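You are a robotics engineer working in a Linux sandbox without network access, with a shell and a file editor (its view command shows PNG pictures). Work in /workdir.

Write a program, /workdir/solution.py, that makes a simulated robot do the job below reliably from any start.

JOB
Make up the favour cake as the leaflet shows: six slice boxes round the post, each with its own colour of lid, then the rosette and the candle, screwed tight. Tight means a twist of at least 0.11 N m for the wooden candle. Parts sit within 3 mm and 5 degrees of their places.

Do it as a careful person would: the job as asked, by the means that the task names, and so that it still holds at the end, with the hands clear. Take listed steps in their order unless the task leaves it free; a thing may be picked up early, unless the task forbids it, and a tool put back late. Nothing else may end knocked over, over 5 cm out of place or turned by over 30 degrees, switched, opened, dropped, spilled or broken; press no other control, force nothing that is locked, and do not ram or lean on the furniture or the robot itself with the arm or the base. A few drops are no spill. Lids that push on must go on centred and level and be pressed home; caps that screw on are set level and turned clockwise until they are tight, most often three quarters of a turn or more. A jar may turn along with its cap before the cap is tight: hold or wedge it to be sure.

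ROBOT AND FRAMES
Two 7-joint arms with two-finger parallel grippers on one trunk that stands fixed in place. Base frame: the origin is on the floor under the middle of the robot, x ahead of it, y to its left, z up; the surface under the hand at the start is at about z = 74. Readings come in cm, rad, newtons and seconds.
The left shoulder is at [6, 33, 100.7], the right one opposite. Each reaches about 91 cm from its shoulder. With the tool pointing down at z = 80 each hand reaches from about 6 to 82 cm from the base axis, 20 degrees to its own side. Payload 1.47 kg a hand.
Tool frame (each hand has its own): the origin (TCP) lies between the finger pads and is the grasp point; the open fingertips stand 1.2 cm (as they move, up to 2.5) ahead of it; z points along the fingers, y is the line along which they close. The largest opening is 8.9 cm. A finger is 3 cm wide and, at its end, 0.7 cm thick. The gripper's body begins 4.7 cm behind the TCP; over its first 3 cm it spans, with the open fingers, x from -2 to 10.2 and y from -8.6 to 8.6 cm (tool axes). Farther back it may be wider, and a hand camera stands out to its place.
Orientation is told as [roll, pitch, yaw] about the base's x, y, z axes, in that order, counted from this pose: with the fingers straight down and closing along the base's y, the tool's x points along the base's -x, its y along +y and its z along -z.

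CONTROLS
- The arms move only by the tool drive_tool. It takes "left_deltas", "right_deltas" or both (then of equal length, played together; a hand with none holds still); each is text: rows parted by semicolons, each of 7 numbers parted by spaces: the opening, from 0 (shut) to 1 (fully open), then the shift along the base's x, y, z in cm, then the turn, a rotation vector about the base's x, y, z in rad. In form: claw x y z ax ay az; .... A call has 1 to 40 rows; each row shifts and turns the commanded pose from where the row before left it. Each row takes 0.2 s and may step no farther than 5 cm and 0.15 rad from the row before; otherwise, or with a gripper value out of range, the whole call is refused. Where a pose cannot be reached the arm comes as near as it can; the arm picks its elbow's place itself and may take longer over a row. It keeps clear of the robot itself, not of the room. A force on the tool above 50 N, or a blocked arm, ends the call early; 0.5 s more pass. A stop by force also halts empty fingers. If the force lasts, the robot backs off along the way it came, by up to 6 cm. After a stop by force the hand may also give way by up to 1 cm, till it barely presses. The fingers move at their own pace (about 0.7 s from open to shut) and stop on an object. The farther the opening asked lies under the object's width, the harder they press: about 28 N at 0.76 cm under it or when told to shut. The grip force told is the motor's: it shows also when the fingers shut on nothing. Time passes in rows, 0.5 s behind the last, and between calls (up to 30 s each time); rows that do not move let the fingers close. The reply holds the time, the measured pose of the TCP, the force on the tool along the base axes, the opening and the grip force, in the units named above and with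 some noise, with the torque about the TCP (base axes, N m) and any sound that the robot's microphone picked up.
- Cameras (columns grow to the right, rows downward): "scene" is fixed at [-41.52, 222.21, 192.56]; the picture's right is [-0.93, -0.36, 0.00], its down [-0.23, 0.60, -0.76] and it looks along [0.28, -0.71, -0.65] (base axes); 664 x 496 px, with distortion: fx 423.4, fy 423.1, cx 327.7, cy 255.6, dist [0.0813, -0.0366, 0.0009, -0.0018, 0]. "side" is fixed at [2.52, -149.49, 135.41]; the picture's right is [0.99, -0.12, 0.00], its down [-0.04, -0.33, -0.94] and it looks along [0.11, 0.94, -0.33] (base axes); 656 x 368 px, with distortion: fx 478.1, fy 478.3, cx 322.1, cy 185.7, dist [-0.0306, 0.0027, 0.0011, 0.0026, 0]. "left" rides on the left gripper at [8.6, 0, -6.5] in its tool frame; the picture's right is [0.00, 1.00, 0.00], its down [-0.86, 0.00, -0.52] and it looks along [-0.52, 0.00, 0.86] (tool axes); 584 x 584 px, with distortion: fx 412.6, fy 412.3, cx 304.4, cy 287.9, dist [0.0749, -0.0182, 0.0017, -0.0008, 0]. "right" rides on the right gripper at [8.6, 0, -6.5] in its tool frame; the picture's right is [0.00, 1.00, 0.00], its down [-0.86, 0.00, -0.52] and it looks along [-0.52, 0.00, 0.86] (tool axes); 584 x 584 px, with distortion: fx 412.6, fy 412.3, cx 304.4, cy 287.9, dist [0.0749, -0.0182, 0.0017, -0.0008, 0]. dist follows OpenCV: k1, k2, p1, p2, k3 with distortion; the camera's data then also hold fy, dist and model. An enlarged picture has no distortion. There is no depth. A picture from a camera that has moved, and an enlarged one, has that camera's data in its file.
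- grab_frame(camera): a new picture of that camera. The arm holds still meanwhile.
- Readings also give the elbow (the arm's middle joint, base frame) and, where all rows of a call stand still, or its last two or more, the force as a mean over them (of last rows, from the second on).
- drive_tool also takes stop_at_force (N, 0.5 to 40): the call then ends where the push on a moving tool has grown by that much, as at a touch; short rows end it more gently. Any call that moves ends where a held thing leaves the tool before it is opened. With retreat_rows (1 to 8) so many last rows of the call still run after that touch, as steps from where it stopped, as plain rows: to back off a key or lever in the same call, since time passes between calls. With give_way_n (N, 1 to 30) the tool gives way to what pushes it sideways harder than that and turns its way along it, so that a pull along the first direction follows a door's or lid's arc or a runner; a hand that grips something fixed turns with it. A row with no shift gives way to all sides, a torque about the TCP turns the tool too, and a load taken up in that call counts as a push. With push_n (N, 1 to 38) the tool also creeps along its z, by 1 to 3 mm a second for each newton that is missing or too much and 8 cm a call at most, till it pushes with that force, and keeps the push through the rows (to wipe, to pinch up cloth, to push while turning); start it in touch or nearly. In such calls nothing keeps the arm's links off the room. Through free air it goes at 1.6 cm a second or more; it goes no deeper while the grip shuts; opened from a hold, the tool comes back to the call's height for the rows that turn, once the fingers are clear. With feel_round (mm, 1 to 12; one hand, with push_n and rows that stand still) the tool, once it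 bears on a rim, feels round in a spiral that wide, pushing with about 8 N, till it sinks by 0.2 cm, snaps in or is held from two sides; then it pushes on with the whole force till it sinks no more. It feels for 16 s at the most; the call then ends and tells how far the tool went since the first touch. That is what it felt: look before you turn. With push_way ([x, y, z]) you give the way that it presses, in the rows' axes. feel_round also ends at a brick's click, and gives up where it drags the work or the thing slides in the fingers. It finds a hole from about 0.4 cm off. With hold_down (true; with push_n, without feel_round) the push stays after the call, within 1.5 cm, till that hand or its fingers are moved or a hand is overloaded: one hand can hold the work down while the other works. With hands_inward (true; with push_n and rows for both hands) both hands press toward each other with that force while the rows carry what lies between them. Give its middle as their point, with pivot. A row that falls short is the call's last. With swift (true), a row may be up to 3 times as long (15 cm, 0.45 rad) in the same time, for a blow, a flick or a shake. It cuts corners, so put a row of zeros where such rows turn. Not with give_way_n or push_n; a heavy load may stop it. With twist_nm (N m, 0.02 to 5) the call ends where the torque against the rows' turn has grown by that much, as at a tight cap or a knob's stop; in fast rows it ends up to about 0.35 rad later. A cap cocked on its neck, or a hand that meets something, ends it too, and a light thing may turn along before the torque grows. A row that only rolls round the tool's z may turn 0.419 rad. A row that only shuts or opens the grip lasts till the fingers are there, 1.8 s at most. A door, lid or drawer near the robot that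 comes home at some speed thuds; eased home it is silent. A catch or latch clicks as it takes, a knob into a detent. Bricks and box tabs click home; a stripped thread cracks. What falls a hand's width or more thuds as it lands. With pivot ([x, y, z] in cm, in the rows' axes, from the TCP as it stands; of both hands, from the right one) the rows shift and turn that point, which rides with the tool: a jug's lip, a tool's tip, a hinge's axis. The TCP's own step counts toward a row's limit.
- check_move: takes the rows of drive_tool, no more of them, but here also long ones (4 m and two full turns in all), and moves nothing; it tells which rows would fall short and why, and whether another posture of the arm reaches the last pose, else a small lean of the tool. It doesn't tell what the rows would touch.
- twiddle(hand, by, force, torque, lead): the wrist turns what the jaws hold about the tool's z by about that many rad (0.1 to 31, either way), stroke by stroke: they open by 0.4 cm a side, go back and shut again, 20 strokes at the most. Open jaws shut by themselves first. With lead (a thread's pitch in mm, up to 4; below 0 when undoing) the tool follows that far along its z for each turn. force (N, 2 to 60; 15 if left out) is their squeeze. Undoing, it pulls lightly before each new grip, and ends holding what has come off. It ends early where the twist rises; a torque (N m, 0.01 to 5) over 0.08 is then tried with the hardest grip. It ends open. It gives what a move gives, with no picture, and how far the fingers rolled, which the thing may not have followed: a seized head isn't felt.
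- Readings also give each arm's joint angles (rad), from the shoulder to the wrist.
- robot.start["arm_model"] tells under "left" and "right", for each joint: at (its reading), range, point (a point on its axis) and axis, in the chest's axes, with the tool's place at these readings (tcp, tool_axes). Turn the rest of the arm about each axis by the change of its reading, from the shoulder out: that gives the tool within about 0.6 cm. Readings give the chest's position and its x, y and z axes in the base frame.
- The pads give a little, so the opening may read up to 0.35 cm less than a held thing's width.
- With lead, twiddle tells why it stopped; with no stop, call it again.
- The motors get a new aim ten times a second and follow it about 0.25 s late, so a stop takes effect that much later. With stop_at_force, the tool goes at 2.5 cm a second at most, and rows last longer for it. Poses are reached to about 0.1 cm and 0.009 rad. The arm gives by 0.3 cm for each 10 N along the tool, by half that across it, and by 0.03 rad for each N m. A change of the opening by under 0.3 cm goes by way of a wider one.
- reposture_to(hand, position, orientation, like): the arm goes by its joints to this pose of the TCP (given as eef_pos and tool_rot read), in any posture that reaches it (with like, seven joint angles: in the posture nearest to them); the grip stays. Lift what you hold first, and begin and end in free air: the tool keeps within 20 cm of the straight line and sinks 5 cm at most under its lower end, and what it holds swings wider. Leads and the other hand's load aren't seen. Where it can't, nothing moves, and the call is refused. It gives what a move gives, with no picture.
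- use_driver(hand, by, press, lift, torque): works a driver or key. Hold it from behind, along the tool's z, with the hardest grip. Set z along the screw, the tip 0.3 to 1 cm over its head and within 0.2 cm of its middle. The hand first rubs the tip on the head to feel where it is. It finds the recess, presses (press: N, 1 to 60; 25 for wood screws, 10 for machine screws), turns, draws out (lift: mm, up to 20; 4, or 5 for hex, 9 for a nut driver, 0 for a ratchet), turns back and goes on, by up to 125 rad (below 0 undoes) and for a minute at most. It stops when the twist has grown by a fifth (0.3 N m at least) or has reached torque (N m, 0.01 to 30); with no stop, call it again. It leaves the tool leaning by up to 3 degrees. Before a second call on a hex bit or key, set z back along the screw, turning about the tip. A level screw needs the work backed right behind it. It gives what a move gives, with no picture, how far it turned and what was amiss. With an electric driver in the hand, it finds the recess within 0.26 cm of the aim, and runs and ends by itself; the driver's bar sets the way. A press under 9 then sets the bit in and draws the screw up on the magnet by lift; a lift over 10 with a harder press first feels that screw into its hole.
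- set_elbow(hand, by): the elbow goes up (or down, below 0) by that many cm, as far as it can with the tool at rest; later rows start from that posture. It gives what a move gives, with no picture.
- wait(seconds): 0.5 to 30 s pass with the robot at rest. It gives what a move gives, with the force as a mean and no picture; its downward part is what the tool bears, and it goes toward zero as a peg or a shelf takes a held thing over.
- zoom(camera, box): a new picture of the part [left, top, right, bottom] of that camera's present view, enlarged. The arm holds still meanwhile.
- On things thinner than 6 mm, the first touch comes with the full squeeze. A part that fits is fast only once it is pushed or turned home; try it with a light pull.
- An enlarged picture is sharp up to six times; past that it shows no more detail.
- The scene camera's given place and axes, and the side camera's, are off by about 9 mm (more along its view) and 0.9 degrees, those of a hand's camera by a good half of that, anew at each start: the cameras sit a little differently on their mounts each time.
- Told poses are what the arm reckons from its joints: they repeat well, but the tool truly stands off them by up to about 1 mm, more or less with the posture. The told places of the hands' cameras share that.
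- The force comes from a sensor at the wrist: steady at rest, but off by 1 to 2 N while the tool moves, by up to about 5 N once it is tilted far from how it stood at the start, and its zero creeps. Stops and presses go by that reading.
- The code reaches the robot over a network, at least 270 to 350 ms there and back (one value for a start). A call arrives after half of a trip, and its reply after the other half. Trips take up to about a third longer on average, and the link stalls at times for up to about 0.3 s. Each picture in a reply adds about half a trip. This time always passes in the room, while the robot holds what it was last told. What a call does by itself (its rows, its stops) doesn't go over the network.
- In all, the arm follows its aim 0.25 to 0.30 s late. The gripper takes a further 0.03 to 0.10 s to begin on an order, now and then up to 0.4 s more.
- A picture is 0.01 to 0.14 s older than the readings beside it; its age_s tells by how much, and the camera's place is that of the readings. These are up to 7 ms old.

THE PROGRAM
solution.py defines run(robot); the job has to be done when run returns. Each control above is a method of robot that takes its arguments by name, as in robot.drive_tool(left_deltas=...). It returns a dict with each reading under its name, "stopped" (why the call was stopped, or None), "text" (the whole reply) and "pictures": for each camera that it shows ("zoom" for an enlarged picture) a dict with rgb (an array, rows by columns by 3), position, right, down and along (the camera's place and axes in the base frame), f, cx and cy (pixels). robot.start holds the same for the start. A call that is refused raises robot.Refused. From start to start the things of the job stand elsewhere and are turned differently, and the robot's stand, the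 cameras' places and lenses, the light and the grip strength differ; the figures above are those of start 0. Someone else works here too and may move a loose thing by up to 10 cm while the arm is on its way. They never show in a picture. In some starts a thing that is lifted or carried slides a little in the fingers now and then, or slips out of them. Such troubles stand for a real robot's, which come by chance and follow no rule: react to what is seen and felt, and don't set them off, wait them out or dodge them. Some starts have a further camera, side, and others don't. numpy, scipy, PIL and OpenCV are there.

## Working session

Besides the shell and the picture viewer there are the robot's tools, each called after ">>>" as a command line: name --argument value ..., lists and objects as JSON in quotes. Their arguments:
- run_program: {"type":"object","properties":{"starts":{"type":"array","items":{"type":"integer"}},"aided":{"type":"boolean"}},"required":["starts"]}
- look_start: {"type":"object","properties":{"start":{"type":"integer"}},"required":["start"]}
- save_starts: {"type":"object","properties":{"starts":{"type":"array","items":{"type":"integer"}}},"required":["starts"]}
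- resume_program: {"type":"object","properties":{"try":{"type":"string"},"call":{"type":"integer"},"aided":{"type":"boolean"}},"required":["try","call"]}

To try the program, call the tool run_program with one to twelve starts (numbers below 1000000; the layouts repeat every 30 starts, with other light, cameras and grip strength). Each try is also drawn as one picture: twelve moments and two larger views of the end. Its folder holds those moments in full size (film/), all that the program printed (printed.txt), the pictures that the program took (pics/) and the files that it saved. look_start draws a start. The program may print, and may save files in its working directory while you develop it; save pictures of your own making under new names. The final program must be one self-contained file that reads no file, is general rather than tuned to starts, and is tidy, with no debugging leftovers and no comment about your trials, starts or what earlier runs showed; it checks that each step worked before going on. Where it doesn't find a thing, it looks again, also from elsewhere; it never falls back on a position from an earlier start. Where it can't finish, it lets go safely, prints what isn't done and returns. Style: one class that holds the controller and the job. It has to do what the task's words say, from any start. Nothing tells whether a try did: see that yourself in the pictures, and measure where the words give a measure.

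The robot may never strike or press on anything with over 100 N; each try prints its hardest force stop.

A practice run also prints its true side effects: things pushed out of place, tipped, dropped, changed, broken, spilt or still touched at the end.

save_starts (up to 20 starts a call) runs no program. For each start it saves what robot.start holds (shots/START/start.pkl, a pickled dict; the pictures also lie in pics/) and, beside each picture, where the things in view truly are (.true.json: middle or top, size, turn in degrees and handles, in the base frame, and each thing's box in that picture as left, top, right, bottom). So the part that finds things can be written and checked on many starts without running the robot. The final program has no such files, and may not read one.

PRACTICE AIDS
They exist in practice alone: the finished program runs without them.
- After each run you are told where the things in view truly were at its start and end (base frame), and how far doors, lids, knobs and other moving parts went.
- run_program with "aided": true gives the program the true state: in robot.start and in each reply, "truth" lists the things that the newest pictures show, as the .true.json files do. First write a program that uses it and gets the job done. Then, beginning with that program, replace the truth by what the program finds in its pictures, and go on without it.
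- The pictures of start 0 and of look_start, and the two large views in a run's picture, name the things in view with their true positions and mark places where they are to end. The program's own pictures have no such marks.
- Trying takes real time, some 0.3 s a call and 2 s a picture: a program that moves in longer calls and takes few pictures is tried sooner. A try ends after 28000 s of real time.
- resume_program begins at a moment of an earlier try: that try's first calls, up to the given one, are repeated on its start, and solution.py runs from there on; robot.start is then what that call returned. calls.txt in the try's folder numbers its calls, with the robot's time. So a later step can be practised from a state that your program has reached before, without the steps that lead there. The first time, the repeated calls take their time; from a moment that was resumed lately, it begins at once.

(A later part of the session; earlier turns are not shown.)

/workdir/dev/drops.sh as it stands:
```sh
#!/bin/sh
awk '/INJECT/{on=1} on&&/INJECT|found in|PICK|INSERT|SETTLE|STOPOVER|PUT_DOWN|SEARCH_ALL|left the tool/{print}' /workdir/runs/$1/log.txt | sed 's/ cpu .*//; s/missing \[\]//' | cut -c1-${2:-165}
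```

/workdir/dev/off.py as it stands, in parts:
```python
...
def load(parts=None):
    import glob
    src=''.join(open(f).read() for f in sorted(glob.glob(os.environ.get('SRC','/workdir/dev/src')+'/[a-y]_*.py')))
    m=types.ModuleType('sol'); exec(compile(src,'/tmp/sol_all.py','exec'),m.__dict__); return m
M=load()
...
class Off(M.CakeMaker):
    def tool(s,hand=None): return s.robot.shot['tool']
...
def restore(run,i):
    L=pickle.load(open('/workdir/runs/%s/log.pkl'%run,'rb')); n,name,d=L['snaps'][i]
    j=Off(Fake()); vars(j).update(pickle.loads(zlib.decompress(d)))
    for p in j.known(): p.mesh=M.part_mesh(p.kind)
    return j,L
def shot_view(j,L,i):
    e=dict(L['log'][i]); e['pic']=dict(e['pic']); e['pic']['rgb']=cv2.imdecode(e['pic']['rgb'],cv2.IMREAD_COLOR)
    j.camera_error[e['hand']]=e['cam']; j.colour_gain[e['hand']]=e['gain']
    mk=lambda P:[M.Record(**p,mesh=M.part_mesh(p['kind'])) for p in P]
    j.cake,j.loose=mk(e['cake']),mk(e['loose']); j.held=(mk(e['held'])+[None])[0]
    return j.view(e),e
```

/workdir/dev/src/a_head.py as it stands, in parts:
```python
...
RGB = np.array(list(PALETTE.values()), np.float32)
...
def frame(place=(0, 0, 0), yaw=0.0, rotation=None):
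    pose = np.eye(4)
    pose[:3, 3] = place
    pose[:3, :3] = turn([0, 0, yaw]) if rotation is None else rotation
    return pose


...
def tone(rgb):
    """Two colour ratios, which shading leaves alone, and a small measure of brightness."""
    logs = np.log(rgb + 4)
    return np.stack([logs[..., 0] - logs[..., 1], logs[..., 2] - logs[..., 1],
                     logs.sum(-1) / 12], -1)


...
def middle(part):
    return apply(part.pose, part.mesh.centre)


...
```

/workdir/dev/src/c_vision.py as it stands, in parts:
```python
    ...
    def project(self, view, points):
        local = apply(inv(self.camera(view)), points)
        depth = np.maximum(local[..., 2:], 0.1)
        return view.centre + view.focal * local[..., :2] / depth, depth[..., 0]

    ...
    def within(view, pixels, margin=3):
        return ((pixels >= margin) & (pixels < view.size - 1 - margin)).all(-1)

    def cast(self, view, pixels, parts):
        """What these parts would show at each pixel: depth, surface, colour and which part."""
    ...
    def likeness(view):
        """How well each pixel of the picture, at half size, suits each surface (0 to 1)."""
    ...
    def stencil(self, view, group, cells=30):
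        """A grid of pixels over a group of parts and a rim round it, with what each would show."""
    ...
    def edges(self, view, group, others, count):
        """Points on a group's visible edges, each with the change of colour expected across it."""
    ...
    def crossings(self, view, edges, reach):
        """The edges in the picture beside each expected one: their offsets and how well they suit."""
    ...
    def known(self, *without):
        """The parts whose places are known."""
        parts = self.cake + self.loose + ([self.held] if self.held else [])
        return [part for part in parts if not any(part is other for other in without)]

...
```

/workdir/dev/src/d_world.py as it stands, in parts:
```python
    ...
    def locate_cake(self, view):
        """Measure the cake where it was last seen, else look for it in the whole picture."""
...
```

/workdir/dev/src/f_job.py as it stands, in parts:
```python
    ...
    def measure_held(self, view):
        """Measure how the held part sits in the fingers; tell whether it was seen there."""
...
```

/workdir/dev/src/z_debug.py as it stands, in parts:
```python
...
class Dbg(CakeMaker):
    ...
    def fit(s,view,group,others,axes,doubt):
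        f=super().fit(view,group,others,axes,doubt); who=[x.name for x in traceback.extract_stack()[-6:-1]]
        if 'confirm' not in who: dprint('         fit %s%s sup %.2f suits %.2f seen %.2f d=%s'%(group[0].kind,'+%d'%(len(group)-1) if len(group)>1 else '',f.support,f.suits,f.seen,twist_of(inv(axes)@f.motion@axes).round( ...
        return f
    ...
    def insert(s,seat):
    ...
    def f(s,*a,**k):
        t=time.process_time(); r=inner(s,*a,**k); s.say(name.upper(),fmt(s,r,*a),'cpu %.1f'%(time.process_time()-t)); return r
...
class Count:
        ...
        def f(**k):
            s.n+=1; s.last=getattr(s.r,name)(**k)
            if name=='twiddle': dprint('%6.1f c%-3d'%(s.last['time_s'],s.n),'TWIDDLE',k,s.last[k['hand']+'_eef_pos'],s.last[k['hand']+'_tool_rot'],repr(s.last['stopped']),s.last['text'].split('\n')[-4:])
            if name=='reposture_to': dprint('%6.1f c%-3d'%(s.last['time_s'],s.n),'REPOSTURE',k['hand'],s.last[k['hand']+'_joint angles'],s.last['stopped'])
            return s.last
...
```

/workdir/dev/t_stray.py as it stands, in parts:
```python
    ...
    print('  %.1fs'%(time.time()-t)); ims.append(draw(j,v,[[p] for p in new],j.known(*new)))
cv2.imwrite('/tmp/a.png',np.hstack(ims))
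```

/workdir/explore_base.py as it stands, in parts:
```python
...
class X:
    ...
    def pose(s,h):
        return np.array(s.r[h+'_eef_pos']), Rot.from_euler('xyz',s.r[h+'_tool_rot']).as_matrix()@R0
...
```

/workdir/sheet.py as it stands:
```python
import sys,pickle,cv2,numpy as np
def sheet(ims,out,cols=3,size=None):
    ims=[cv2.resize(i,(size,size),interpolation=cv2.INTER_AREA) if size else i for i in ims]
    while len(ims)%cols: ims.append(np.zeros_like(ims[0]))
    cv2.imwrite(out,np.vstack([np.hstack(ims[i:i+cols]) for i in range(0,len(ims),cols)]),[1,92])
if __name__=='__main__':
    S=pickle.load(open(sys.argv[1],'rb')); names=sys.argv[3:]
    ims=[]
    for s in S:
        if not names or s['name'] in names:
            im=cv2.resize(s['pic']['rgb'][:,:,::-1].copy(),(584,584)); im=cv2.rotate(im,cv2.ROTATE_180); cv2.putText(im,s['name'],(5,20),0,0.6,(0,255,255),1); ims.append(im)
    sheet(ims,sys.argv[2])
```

```bash
cd /workdir && sh dev/drops.sh 021_start8
```

```text
 554.5 c284 INJECT between the rosette [0.  0.  9.4]
 558.8 c287 INSERT -> False 
 564.5 c291 found in #3 rosette None [54.8 -5.7 79.6] tilt 1 sup 0.90 suits 0.95 seen 0.96 [gold  err [-0.1  -0.03 -0.1 ] yaw -0.0 tilt 0.9/0]
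 585.5 c299 PICK None rosette left lean 0 cost 2.5 -> True
 588.4 c300 INJECT over the rosette [-4.7 -3.2  9.2]
 592.7 c303 INSERT -> False 
 611.9 c310 found in #6 rosette None [51.8 -1.  80.7] tilt 21 sup 0.81 suits 0.77 seen 1.00 [gold  err [-0.04 -0.05  0.01] yaw 0.0 tilt 20.9/21]
 629.2 c318 PICK None rosette left lean 0 cost 2.4 -> True
 632.2 c319 INJECT far the rosette [ 0.  -0.1 10.1]
 636.7 c322 INSERT -> False 
 642.6 c326 found in #9 rosette None [54.8 -5.8 79.6] tilt 0 sup 0.91 suits 0.96 seen 0.96 [gold  err [-0.15 -0.08 -0.1 ] yaw 0.0 tilt 0.5/0]
 659.7 c334 PICK None rosette left lean 0 cost 2.5 -> True
 670.0 c340 INSERT -> False 
 691.0 c349 found in #15 rosette None [ 47.2 -21.1  74. ] tilt 0 sup 0.92 suits 0.94 seen 1.00 [gold  err [ 0.07 -0.03 -0.  ] yaw 0.0 tilt 0.0/0]
 703.0 c356 PICK None rosette right lean 0 cost 1.9 -> True
 717.6 c365 INSERT -> False 
 732.3 c372 found in #22 rosette None [38.1 -9.  74. ] tilt 0 sup 0.88 suits 0.90 seen 1.00 [gold  err [-0.04 -0.1  -0.  ] yaw 0.0 tilt 0.0/0]
 747.8 c379 PICK None rosette right lean 0 cost 2.2 -> True
 758.3 c385 INSERT -> True 
 762.9 c388 SETTLE the rosette True off [0.016 0.    0.   ] [gold  err [ 0.08 -0.09  0.  ] yaw -0.0 tilt 0.0/0]
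 762.9 c388 PLAN_STOPOVER [ 65. -33.  74.]
 777.8 c395 PICK None candle right lean 10 cost 2.9 -> True
 787.9 c400 PUT_DOWN -> True 
 802.7 c408 PICK None candle right lean 0 cost 1.5 -> True
 809.4 c411 INJECT between the candle [-0.   0.   8.8]
 813.6 c414 INSERT -> False 
 822.1 c418 found in #35 candle None [54.1 -5.8 80.8] tilt 5 sup 0.72 suits 0.72 seen 0.96 [woode err [-0.52 -0.03 -1.  ] yaw -0.0 tilt 5.0/0]
 850.4 c425 PICK None candle right lean 0 cost 0.7 -> True
 853.9 c427 INJECT over the candle [1.  4.9 9.2]
 858.0 c430 INSERT -> False 
 867.1 c434 found in #38 candle None [59.8 -6.9 80. ] tilt 1 sup 0.76 suits 0.64 seen 1.00 [woode err [ 0.06 -0.04  0.31] yaw -0.0 tilt 0.9/0]
 895.2 c442 PICK None candle right lean 0 cost 1.3 -> True
 898.1 c443 INJECT over the candle [ 7.3 -2.8  9.2]
 902.2 c446 INSERT -> False 
 926.5 c452 found in #42 candle None [ 51.6 -13.1  79.1] tilt 1 sup 0.75 suits 0.79 seen 0.95 [woode err [-0.14 -0.28 -0.57] yaw -0.0 tilt 0.8/0]
 941.7 c459 PICK None candle right lean 0 cost 1.1 -> True
 950.2 c465 INSERT -> True 
 954.7 c468 SETTLE the candle True off [0.012 0.001 0.   ] [woode err [ 0.  -0.1  0. ] yaw -0.0 tilt 0.0/0]
```

```bash
cd /workdir && awk '$2>="c335" && $2<="c340"{p=1} $2=="c341"{p=0} $2>="c358" && $2<="c365"{p=1} $2=="c366"{p=0} p' runs/021_start8/log.txt | cut -c1-175 | head -48; echo ......; awk '$2=="c469"{p=1} p' runs/021_start8/log.txt | cut -c1-250 | head -48
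```

```text
 662.2 c335 drive l 4  [54.91, -5.72, 87.0] F [-0.3, 0.3, -0.3] Tz 0.0 yaw 2.843 ff 24.3 w 2.37 q [0.3, 0.7, 0.5, 0.6]  
 662.2 c336 look #12 line_up left
         fit rosette sup 0.66 suits 0.66 seen 0.60 d=[-0.018, -0.002, -0.033, 0.001, -0.002, -0.009] [gold  err [-0.16 -0.09  0.  ] yaw 0.0 tilt 0.2/0]
         fit rosette sup 0.66 suits 0.66 seen 0.60 d=[-0.012, -0.002, -0.041, 0.002, -0.001, -0.009] [gold  err [-0.16 -0.09  0.01] yaw -0.0 tilt 0.2/0]
         fit rosette sup 0.66 suits 0.67 seen 0.60 d=[-0.012, -0.001, -0.042, 0.005, -0.001, -0.007] [gold  err [-0.16 -0.09  0.01] yaw 0.0 tilt 0.2/0]
         fit board+12 sup 0.79 suits 0.89 seen 0.82 d=[-0.042, 0.015, -0.018, -0.001, 0.001, 0.0] [cake  err [-0.12 -0.11  0.06] yaw -0.0 tilt 0.1/0]
         off [0.06  0.002 0.003]
 664.9 c337 drive l 4 {'stop_at_force': 4.0} [54.85, -5.76, 85.48] F [-0.2, 0.3, -0.4] Tz -0.01 yaw 2.843 ff 24.1 w 2.37 q [0.3, 0.7, 0.5, 0.6]  
 664.9 c338 look #13 line_up left
         fit rosette sup 0.67 suits 0.60 seen 0.62 d=[0.032, -0.031, 0.011, 0.001, 0.004, 0.007] [gold  err [-0.09 -0.   -0.03] yaw 0.0 tilt 0.1/0]
         fit rosette sup 0.67 suits 0.60 seen 0.62 d=[0.041, -0.032, -0.0, 0.002, 0.006, 0.008] [gold  err [-0.08 -0.01 -0.02] yaw 0.0 tilt 0.1/0]
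         fit rosette sup 0.67 suits 0.60 seen 0.62 d=[0.043, -0.032, -0.002, 0.004, 0.006, 0.01] [gold  err [-0.08 -0.   -0.02] yaw 0.0 tilt 0.2/0]
         fit board+12 sup 0.77 suits 0.86 seen 0.78 d=[0.026, -0.005, -0.035, -0.0, 0.001, -0.0] [cake  err [-0.09 -0.11  0.04] yaw -0.0 tilt 0.0/0]
         off [ 0.014 -0.03   0.002]
 670.0 c339 drive l 15 {'stop_at_force': 3.5} [54.83, -5.8, 82.62] F [-0.2, -0.1, 0.1] Tz 0.01 yaw 2.852 ff 23.8 w 2.37 q [0.3, 0.7, 0.5, 0.6] STOP stopped in row 15 (left han
 670.0 c339 MISS [-0.01 -0.03  0.21] 0.008
 670.0 c340 look #14 insert left
         fit rosette sup 0.61 suits 0.50 seen 0.55 d=[-0.017, -0.024, -0.005, 0.001, -0.006, -0.001] [gold  err [-0.1  -0.02  0.02] yaw -0.0 tilt 0.2/0]
         fit rosette sup 0.62 suits 0.50 seen 0.55 d=[-0.022, -0.025, 0.002, 0.001, -0.009, -0.002] [gold  err [-0.11 -0.02  0.01] yaw -0.0 tilt 0.2/0]
         fit rosette sup 0.62 suits 0.50 seen 0.55 d=[-0.024, -0.025, 0.004, 0.002, -0.009, -0.001] [gold  err [-0.11 -0.01  0.01] yaw 0.0 tilt 0.2/0]
 670.0 c340 INSERT -> False missing [] cpu 1.6
 707.7 c358 drive r 2  [54.83, -5.79, 87.11] F [0.5, -0.1, 0.5] Tz 0.01 yaw 2.585 ff 23.9 w 2.41 q [-0.1, 0.5, 0.7, 1.3]  
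 707.7 c359 look #18 line_up right
         fit rosette sup 0.70 suits 0.63 seen 0.63 d=[0.023, -0.017, 0.009, 0.001, -0.001, -0.002] [gold  err [ 0.1  -0.01 -0.  ] yaw 0.0 tilt 0.2/0]
         fit rosette sup 0.70 suits 0.63 seen 0.63 d=[0.027, -0.017, 0.005, 0.001, -0.001, -0.001] [gold  err [ 0.1  -0.01  0.  ] yaw 0.0 tilt 0.2/0]
         fit rosette sup 0.70 suits 0.63 seen 0.63 d=[0.028, -0.017, 0.004, 0.003, -0.001, 0.0] [gold  err [ 0.1  -0.01  0.  ] yaw 0.0 tilt 0.3/0]
         fit board+12 sup 0.74 suits 0.88 seen 0.84 d=[0.138, 0.026, -0.016, -0.001, -0.001, -0.002] [cake  err [ 0.09 -0.11  0.06] yaw 0.1 tilt 0.1/0]
         off [ 0.096 -0.     0.004]
 710.5 c360 drive r 4 {'stop_at_force': 4.0} [54.82, -5.74, 85.58] F [0.4, -0.4, 0.5] Tz 0.0 yaw 2.585 ff 24.0 w 2.41 q [-0.1, 0.5, 0.7, 1.3]  
 710.5 c361 look #19 line_up right
         fit rosette sup 0.70 suits 0.59 seen 0.62 d=[-0.022, 0.005, -0.035, 0.0, 0.0, 0.002] [gold  err [ 0.07 -0.05  0.  ] yaw 0.0 tilt 0.2/0]
         fit rosette sup 0.70 suits 0.59 seen 0.62 d=[-0.016, 0.005, -0.045, 0.001, 0.001, 0.002] [gold  err [ 0.07 -0.05  0.01] yaw -0.0 tilt 0.2/0]
         fit rosette sup 0.70 suits 0.59 seen 0.63 d=[-0.015, 0.005, -0.045, 0.002, 0.001, 0.003] [gold  err [ 0.07 -0.05  0.02] yaw 0.0 tilt 0.2/0]
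         fit board+12 sup 0.75 suits 0.87 seen 0.83 d=[-0.05, 0.008, -0.024, -0.001, -0.001, 0.0] [cake  err [ 0.04 -0.11  0.05] yaw 0.1 tilt 0.1/0]
         off [0.102 0.005 0.003]
 712.8 c362 drive r 2 {'stop_at_force': 4.0} [54.96, -5.82, 85.58] F [0.6, -0.4, 0.5] Tz 0.01 yaw 2.585 ff 23.6 w 2.41 q [-0.1, 0.5, 0.7, 1.3]  
 712.8 c363 look #20 line_up right
         fit rosette sup 0.71 suits 0.60 seen 0.62 d=[-0.011, 0.024, -0.005, 0.0, 0.0, -0.001] [gold  err [ 0.09 -0.05  0.01] yaw 0.0 tilt 0.2/0]
         fit rosette sup 0.71 suits 0.60 seen 0.62 d=[-0.013, 0.025, -0.003, 0.0, 0.001, -0.001] [gold  err [ 0.08 -0.04  0.01] yaw 0.0 tilt 0.2/0]
         fit rosette sup 0.71 suits 0.60 seen 0.62 d=[-0.013, 0.025, -0.003, 0.001, 0.0, -0.001] [gold  err [ 0.08 -0.04  0.01] yaw -0.0 tilt 0.2/0]
         fit board+12 sup 0.75 suits 0.86 seen 0.83 d=[0.004, 0.012, -0.026, -0.001, -0.001, -0.0] [cake  err [ 0.05 -0.1   0.05] yaw 0.1 tilt 0.1/0]
         off [0.049 0.01  0.003]
 717.6 c364 drive r 15 {'stop_at_force': 3.5} [54.94, -5.82, 82.65] F [0.7, -0.1, 1.1] Tz 0.0 yaw 2.585 ff 23.7 w 2.41 q [-0.1, 0.6, 0.6, 1.4] STOP stopped in row 15 (right ha
 717.6 c364 MISS [ 0.01 -0.05  0.18] 0.010
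 717.6 c365 look #21 insert right
         fit rosette sup 0.66 suits 0.47 seen 0.56 d=[0.007, 0.013, -0.015, 0.001, -0.007, 0.005] [gold  err [ 0.08 -0.08 -0.01] yaw 0.0 tilt 0.1/0]
         fit rosette sup 0.66 suits 0.46 seen 0.56 d=[0.012, 0.013, -0.022, 0.002, -0.01, 0.007] [gold  err [ 0.08 -0.08  0.  ] yaw -0.0 tilt 0.1/0]
         fit rosette sup 0.65 suits 0.46 seen 0.56 d=[0.013, 0.014, -0.024, 0.005, -0.01, 0.008] [gold  err [ 0.09 -0.08  0.  ] yaw -0.0 tilt 0.2/0]
......
 957.3 c469 drive r 4  [55.04, -5.89, 95.09] F [1.0, -0.3, 0.5] Tz 0.0 yaw 3.113 ff 0.1 w 3.96 q [0.2, 0.3, 0.4, 0.6]  
 957.3 c470 look #49 take_candle right
         fit board+14 sup 0.75 suits 0.83 seen 1.00 d=[-0.013, 0.006, -0.002, -0.0, -0.0, 0.001] [cake  err [ 0.   -0.09  0.07] yaw 0.1 tilt 0.0/0]
 959.5 c471 drive r 3  [55.04, -5.9, 92.65] F [0.5, -0.2, 0.8] Tz 0.0 yaw 3.113 ff 0.0 w 3.96 q [0.2, 0.4, 0.4, 0.6]  
 963.4 c472 drive r 15 {'stop_at_force': 4.0} [54.95, -5.95, 85.99] F [0.9, 0.1, 0.4] Tz 0.0 yaw 3.114 ff 0.1 w 3.96 q [0.2, 0.4, 0.3, 0.6]  
 965.0 c473 drive r 2  [54.95, -5.91, 86.04] F [0.9, -0.2, 0.4] Tz 0.01 yaw 3.114 ff 23.8 w 2.0 q [0.2, 0.4, 0.3, 0.6]  
 965.0 c473 TAKE_CANDLE -> True missing [] cpu 0.3
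1012.3 c474 TWIDDLE {'hand': 'right', 'by': 12, 'force': 15, 'torque': 0.07, 'lead': 1.25} [54.96, -5.88, 85.84] [-0.005, -0.009, -2.623] None ['chest position: [0.01, -0.01, 100.69]', 'chest axes: [[1.0, 0.0, 0.0], [0.0, 1.0, 0.0], [0.0, 0.0, 1.0]]'
1051.0 c475 TWIDDLE {'hand': 'right', 'by': 12, 'force': 15, 'torque': 0.07, 'lead': 1.25} [54.87, -5.97, 85.66] [0.005, 0.0, 1.076] None ['chest position: [0.01, -0.01, 100.69]', 'chest axes: [[1.0, 0.0, 0.0], [0.0, 1.0, 0.0], [0.0, 0.0, 1.0]]', 'fi
1098.4 c476 TWIDDLE {'hand': 'right', 'by': 12, 'force': 15, 'torque': 0.07, 'lead': 1.25} [54.85, -5.8, 85.42] [0.005, -0.01, 1.639] None ['chest position: [0.01, -0.01, 100.69]', 'chest axes: [[1.0, 0.0, 0.0], [0.0, 1.0, 0.0], [0.0, 0.0, 1.0]]', 'f
1120.1 c477 TWIDDLE {'hand': 'right', 'by': 12, 'force': 15, 'torque': 0.07, 'lead': 1.25} [54.82, -5.85, 85.42] [-0.01, -0.007, -2.733] 'the twist at the wrist rose to the torque asked for' ['chest axes: [[1.0, 0.0, 0.0], [0.0, 1.0, 0.0], [0.0, 0.0,
1120.1 c477 RUN_DOWN -> True missing [] cpu 0.3
1121.6 c478 drive r 2  [54.81, -5.85, 85.42] F [0.8, 0.3, 0.6] Tz 0.0 yaw -2.733 ff 0.1 w 3.96 q [0.4, 0.4, 0.1, 0.1]  
1123.4 c479 drive r 5  [55.01, -5.92, 85.42] F [0.5, 0.0, 0.5] Tz 0.0 yaw 3.117 ff 0.0 w 3.96 q [0.5, 0.4, 0.0, 0.5]  
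1125.0 c480 drive r 2  [55.01, -5.89, 85.42] F [0.4, 0.7, 0.2] Tz 0.02 yaw 3.117 ff 23.5 w 1.96 q [0.5, 0.4, 0.0, 0.5]  
1126.7 c481 drive r 4 {'push_n': 10} [55.02, -5.89, 85.41] F [-4.4, -2.3, 10.9] Tz 0.0 yaw 3.117 ff 23.7 w 1.96 q [0.5, 0.4, 0.0, 0.5]  
1135.0 c482 drive r 40 {'push_n': 10, 'twist_nm': 0.15} [55.03, -5.95, 85.33] F [0.5, -0.1, 0.3] Tz -0.07 yaw 2.407 ff 23.7 w 1.96 q [0.6, 0.4, -0.1, 1.2] STOP stopped in row 25 (right hand): the torque grew by the amount asked; the commanded pose is
1135.0 c482 TIGHTEN -> True missing [] cpu 0.1
1136.4 c483 drive r 2  [55.03, -5.95, 85.33] F [0.7, -0.2, 0.4] Tz 0.0 yaw 2.409 ff 0.1 w 3.96 q [0.6, 0.4, -0.1, 1.2]  
1138.4 c484 drive r 6  [55.07, -5.94, 94.96] F [0.8, 0.2, 1.4] Tz 0.0 yaw 2.409 ff 0.1 w 3.96 q [0.6, 0.3, -0.1, 1.2]  
1138.4 c485 look #50 screw_candle right
         fit board+14 sup 0.73 suits 0.82 seen 1.00 d=[-0.097, 0.036, -0.011, -0.001, -0.0, -0.014] [cake  err [ 0.   -0.06  0.06] yaw 0.3 tilt 0.1/0]
         fit candle sup 0.68 suits 0.66 seen 1.00 d=[0.025, 0.018, -0.012, 0.001, 0.002, 0.003] [woode err [ 0.04 -0.05 -0.01] yaw -0.0 tilt 0.1/0]
         fit candle sup 0.73 suits 0.66 seen 0.99 d=[-0.08, 0.109, -0.08, 0.016, 0.018, 0.005] [woode err [-0.01 -0.01 -0.08] yaw 0.0 tilt 1.4/0]
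         fit candle sup 0.77 suits 0.68 seen 0.98 d=[-0.239, 0.244, -0.241, 0.028, 0.035, -0.048] [woode err [-0.11  0.09 -0.24] yaw -0.0 tilt 2.6/0]
         off [ 0.342 -0.241  0.045]
1141.5 c486 drive r 6  [54.81, -5.72, 94.14] F [0.3, 0.2, 0.3] Tz 0.0 yaw 3.047 ff 0.0 w 3.96 q [0.5, 0.3, -0.0, 0.6]  
1141.5 c487 look #51 take_candle right
         fit board+14 sup 0.69 suits 0.86 seen 1.00 d=[-0.017, 0.005, -0.008, 0.0, -0.001, -0.0] [cake  err [-0.01 -0.06  0.07] yaw 0.2 tilt 0.1/0]
1141.5 c487 TAKE_CANDLE -> False missing [] cpu 0.3
1143.5 c488 drive r 2  [54.8, -5.73, 94.14] F [0.4, 0.0, 0.2] Tz 0.01 yaw 3.045 ff 0.0 w 3.96 q [0.5, 0.3, -0.0, 0.6]  
1144.8 c489 drive r 2  [54.78, -5.76, 95.02] F [-0.1, 0.3, 0.4] Tz -0.01 yaw 3.045 ff 0.1 w 3.96 q [0.5, 0.3, -0.0, 0.6]  
1144.8 c490 look #52 screw_candle right
         fit board+14 sup 0.71 suits 0.85 seen 1.00 d=[-0.024, 0.011, -0.008, -0.001, -0.001, -0.0] [cake  err [-0.03 -0.05  0.07] yaw 0.2 tilt 0.1/0]
         fit candle sup 0.70 suits 0.75 seen 1.00 d=[0.02, 0.019, -0.011, -0.0, 0.002, 0.001] [woode err [ 0.   -0.03 -0.01] yaw -0.0 tilt 0.1/0]
         fit candle sup 0.72 suits 0.75 seen 1.00 d=[-0.019, 0.018, -0.05, -0.001, 0.009, 0.003] [woode err [-0.02 -0.03 -0.05] yaw 0.0 tilt 0.5/0]
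         fit candle sup 0.78 suits 0.77 seen 0.99 d=[-0.183, 0.042, -0.134, 0.003, 0.03, -0.018] [woode err [-0.11 -0.01 -0.14] yaw 0.0 tilt 1.7/0]
         off [ 0.028 -0.011  0.002]
1147.0 c491 drive r 2  [54.9, -5.84, 94.38] F [0.6, 0.1, 0.6] Tz 0.0 yaw 3.1 ff 0.0 w 3.96 q [0.5, 0.3, -0.0, 0.5]  
1147.0 c492 look #53 take_candle right
         fit board+14 sup 0.75 suits 0.84 seen 1.00 d=[0.001, -0.015, -0.012, -0.0, -0.0, 0.001] [cake  err [-0.03 -0.06  0.06] yaw 0.3 tilt 0.0/0]
1147.0 c492 TAKE_CANDLE -> False missing [] cpu 0.3
1149.0 c493 drive r 2  [54.91, -5.84, 94.39] F [0.6, 0.2, 0.7] Tz 0.0 yaw 3.1 ff 0.1 w 3.96 q [0.5, 0.3, -0.0, 0.5]  
1150.2 c494 drive r 2  [54.9, -5.87, 95.04] F [0.4, 0.0, 0.0] Tz 0.0 yaw 3.1 ff 0.1 w 3.96 q [0.5, 0.3, -0.0, 0.5]  
1150.2 c495 look #54 screw_candle right
         fit board+14 sup 0.75 suits 0.83 seen 1.00 d=[-0.011, -0.022, -0.011, -0.0, -0.0, 0.001] [cake  err [-0.03 -0.09  0.06] yaw 0.3 tilt 0.0/0]
         fit candle sup 0.72 suits 0.73 seen 1.00 d=[0.027, 0.021, -0.013, -0.0, 0.002, 0.002] [woode err [ 0.   -0.07 -0.01] yaw -0.0 tilt 0.1/0]
         fit candle sup 0.81 suits 0.76 seen 0.99 d=[-0.062, 0.034, -0.099, 0.003, 0.01, 0.002] [woode err [-0.06 -0.06 -0.1 ] yaw 0.0 tilt 0.6/0]
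```

```bash
cd /workdir && python - <<'E'
import sys; sys.path.insert(0,'/workdir/dev')
from off import *
j,L=restore('021_start8',0); ims=[]
def crop(v,p,half,z,ed=None):
    c=j.project(v,M.middle(p))[0].astype(int); x0,y0=np.clip(c-half,0,584-2*half)
    im=cv2.resize(np.clip(v.rgb[y0:y0+2*half,x0:x0+2*half,::-1],0,255).astype(np.uint8),None,fx=z,fy=z,interpolation=cv2.INTER_CUBIC)
    if ed is not None:
        o,s=j.crossings(v,ed,5); w=(s*np.exp(-0.5*(o/1.2)**2)).max(1)
        for q,ww in zip(ed.pixels,w): cv2.circle(im,tuple(((q-[x0,y0]+.5)*z-.5).round().astype(int)),1,(0,int(255*ww),int(255*(1-ww))),-1)
    return im
for i in (12,21):
    v,e=shot_view(j,L,i); j.grasp=np.linalg.inv(j.held.pose)@j.tool(); j.measure_held(v); p=j.held
    ims.append(crop(v,p,125,2,j.edges(v,[p],j.known(p),400)))
    px,sf,d=j.stencil(v,[p],40); ok=np.isfinite(d)&j.within(v,px)&(j.cast(v,px,j.known(p)+[v.fingers]).depth>d); x,y=px[ok].astype(int).T
    for s in set(sf[ok]):
        m=sf[ok]==s; print(i,list(M.PALETTE)[s],m.sum(),np.percentile(v.rgb[y[m],x[m]],[10,50,90],axis=0).round().tolist(),np.percentile(M.tone(v.rgb[y[m],x[m]])[:,:2],[10,50,90],axis=0).round(2).tolist(),M.tone(M.RGB[s])[:2].round(2),j.likeness(v)[y[m]//2,x[m]//2,s].mean().round(2))
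v,e=shot_view(j,L,50); j.locate_cake(v); p=j.cake[-1]; p.pose=j.cake[0].pose@M.frame((0,0,7.1)); f=j.fit(v,[p],j.known(p),p.pose,(.1,.1,.04,.005,.005,.02)); p.pose=f.motion@p.pose
ims.append(cv2.resize(crop(v,p,100,3,j.edges(v,[p],j.known(p),400)),(500,500)))
px,sf,d=j.stencil(v,[p],40); ok=np.isfinite(d)&j.within(v,px); x,y=px[ok].astype(int).T
for s in set(sf[ok]):
    m=sf[ok]==s; print(list(M.PALETTE)[s],m.sum(),np.percentile(M.tone(v.rgb[y[m],x[m]])[:,:2],[10,50,90],axis=0).round(2).tolist(),M.tone(M.RGB[s])[:2].round(2),j.likeness(v)[y[m]//2,x[m]//2,s].mean().round(2))
cv2.imwrite('/tmp/a.png',np.hstack(ims))
E
grep -h -A1 "look #.*insert" runs/017_*/log.txt | grep "fit rosette" | awk '{print $4,$6}' | tr '\n' ';'
```

```text
12 ochre 125 [[30.0, 20.0, 4.0], [74.0, 53.0, 12.0], [91.0, 66.0, 17.0]] [[0.27, -1.35], [0.31, -1.24], [0.33, -0.88]] [ 0.28 -1.09] 0.77
12 gold 578 [[55.0, 43.0, 12.0], [69.0, 52.0, 19.0], [115.0, 94.0, 47.0]] [[0.15, -1.17], [0.23, -0.83], [0.31, -0.61]] [ 0.17 -0.68] 0.64
12 bore 39 [[71.0, 38.0, 6.0], [86.0, 51.0, 12.0], [94.0, 61.0, 17.0]] [[0.39, -1.46], [0.46, -1.26], [0.59, -1.11]] [ 0.31 -0.87] 0.51
21 ochre 126 [[17.0, 9.0, 2.0], [59.0, 40.0, 6.0], [75.0, 50.0, 8.0]] [[0.35, -1.65], [0.37, -1.49], [0.42, -0.88]] [ 0.28 -1.09] 0.41
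21 gold 548 [[42.0, 32.0, 8.0], [54.0, 40.0, 12.0], [179.0, 158.0, 81.0]] [[0.13, -1.22], [0.26, -0.95], [0.32, -0.63]] [ 0.17 -0.68] 0.49
21 bore 2 [[24.0, 17.0, 2.0], [32.0, 24.0, 5.0], [40.0, 31.0, 7.0]] [[0.23, -1.24], [0.25, -1.2], [0.27, -1.16]] [ 0.31 -0.87] 0.78
ochre 176 [[0.07, -1.09], [0.27, -0.81], [0.31, -0.12]] [ 0.28 -1.09] 0.81
wax 1041 [[-0.31, 0.06], [-0.19, 0.18], [-0.05, 0.24]] [-0.44  0.29] 0.6
0.66 0.74;0.72 0.75;0.70 0.71;0.73 0.73;0.67 0.77;0.77 0.87;0.69 0.71;0.67 0.59;0.70 0.88;0.75 0.75;0.74 0.71;
```

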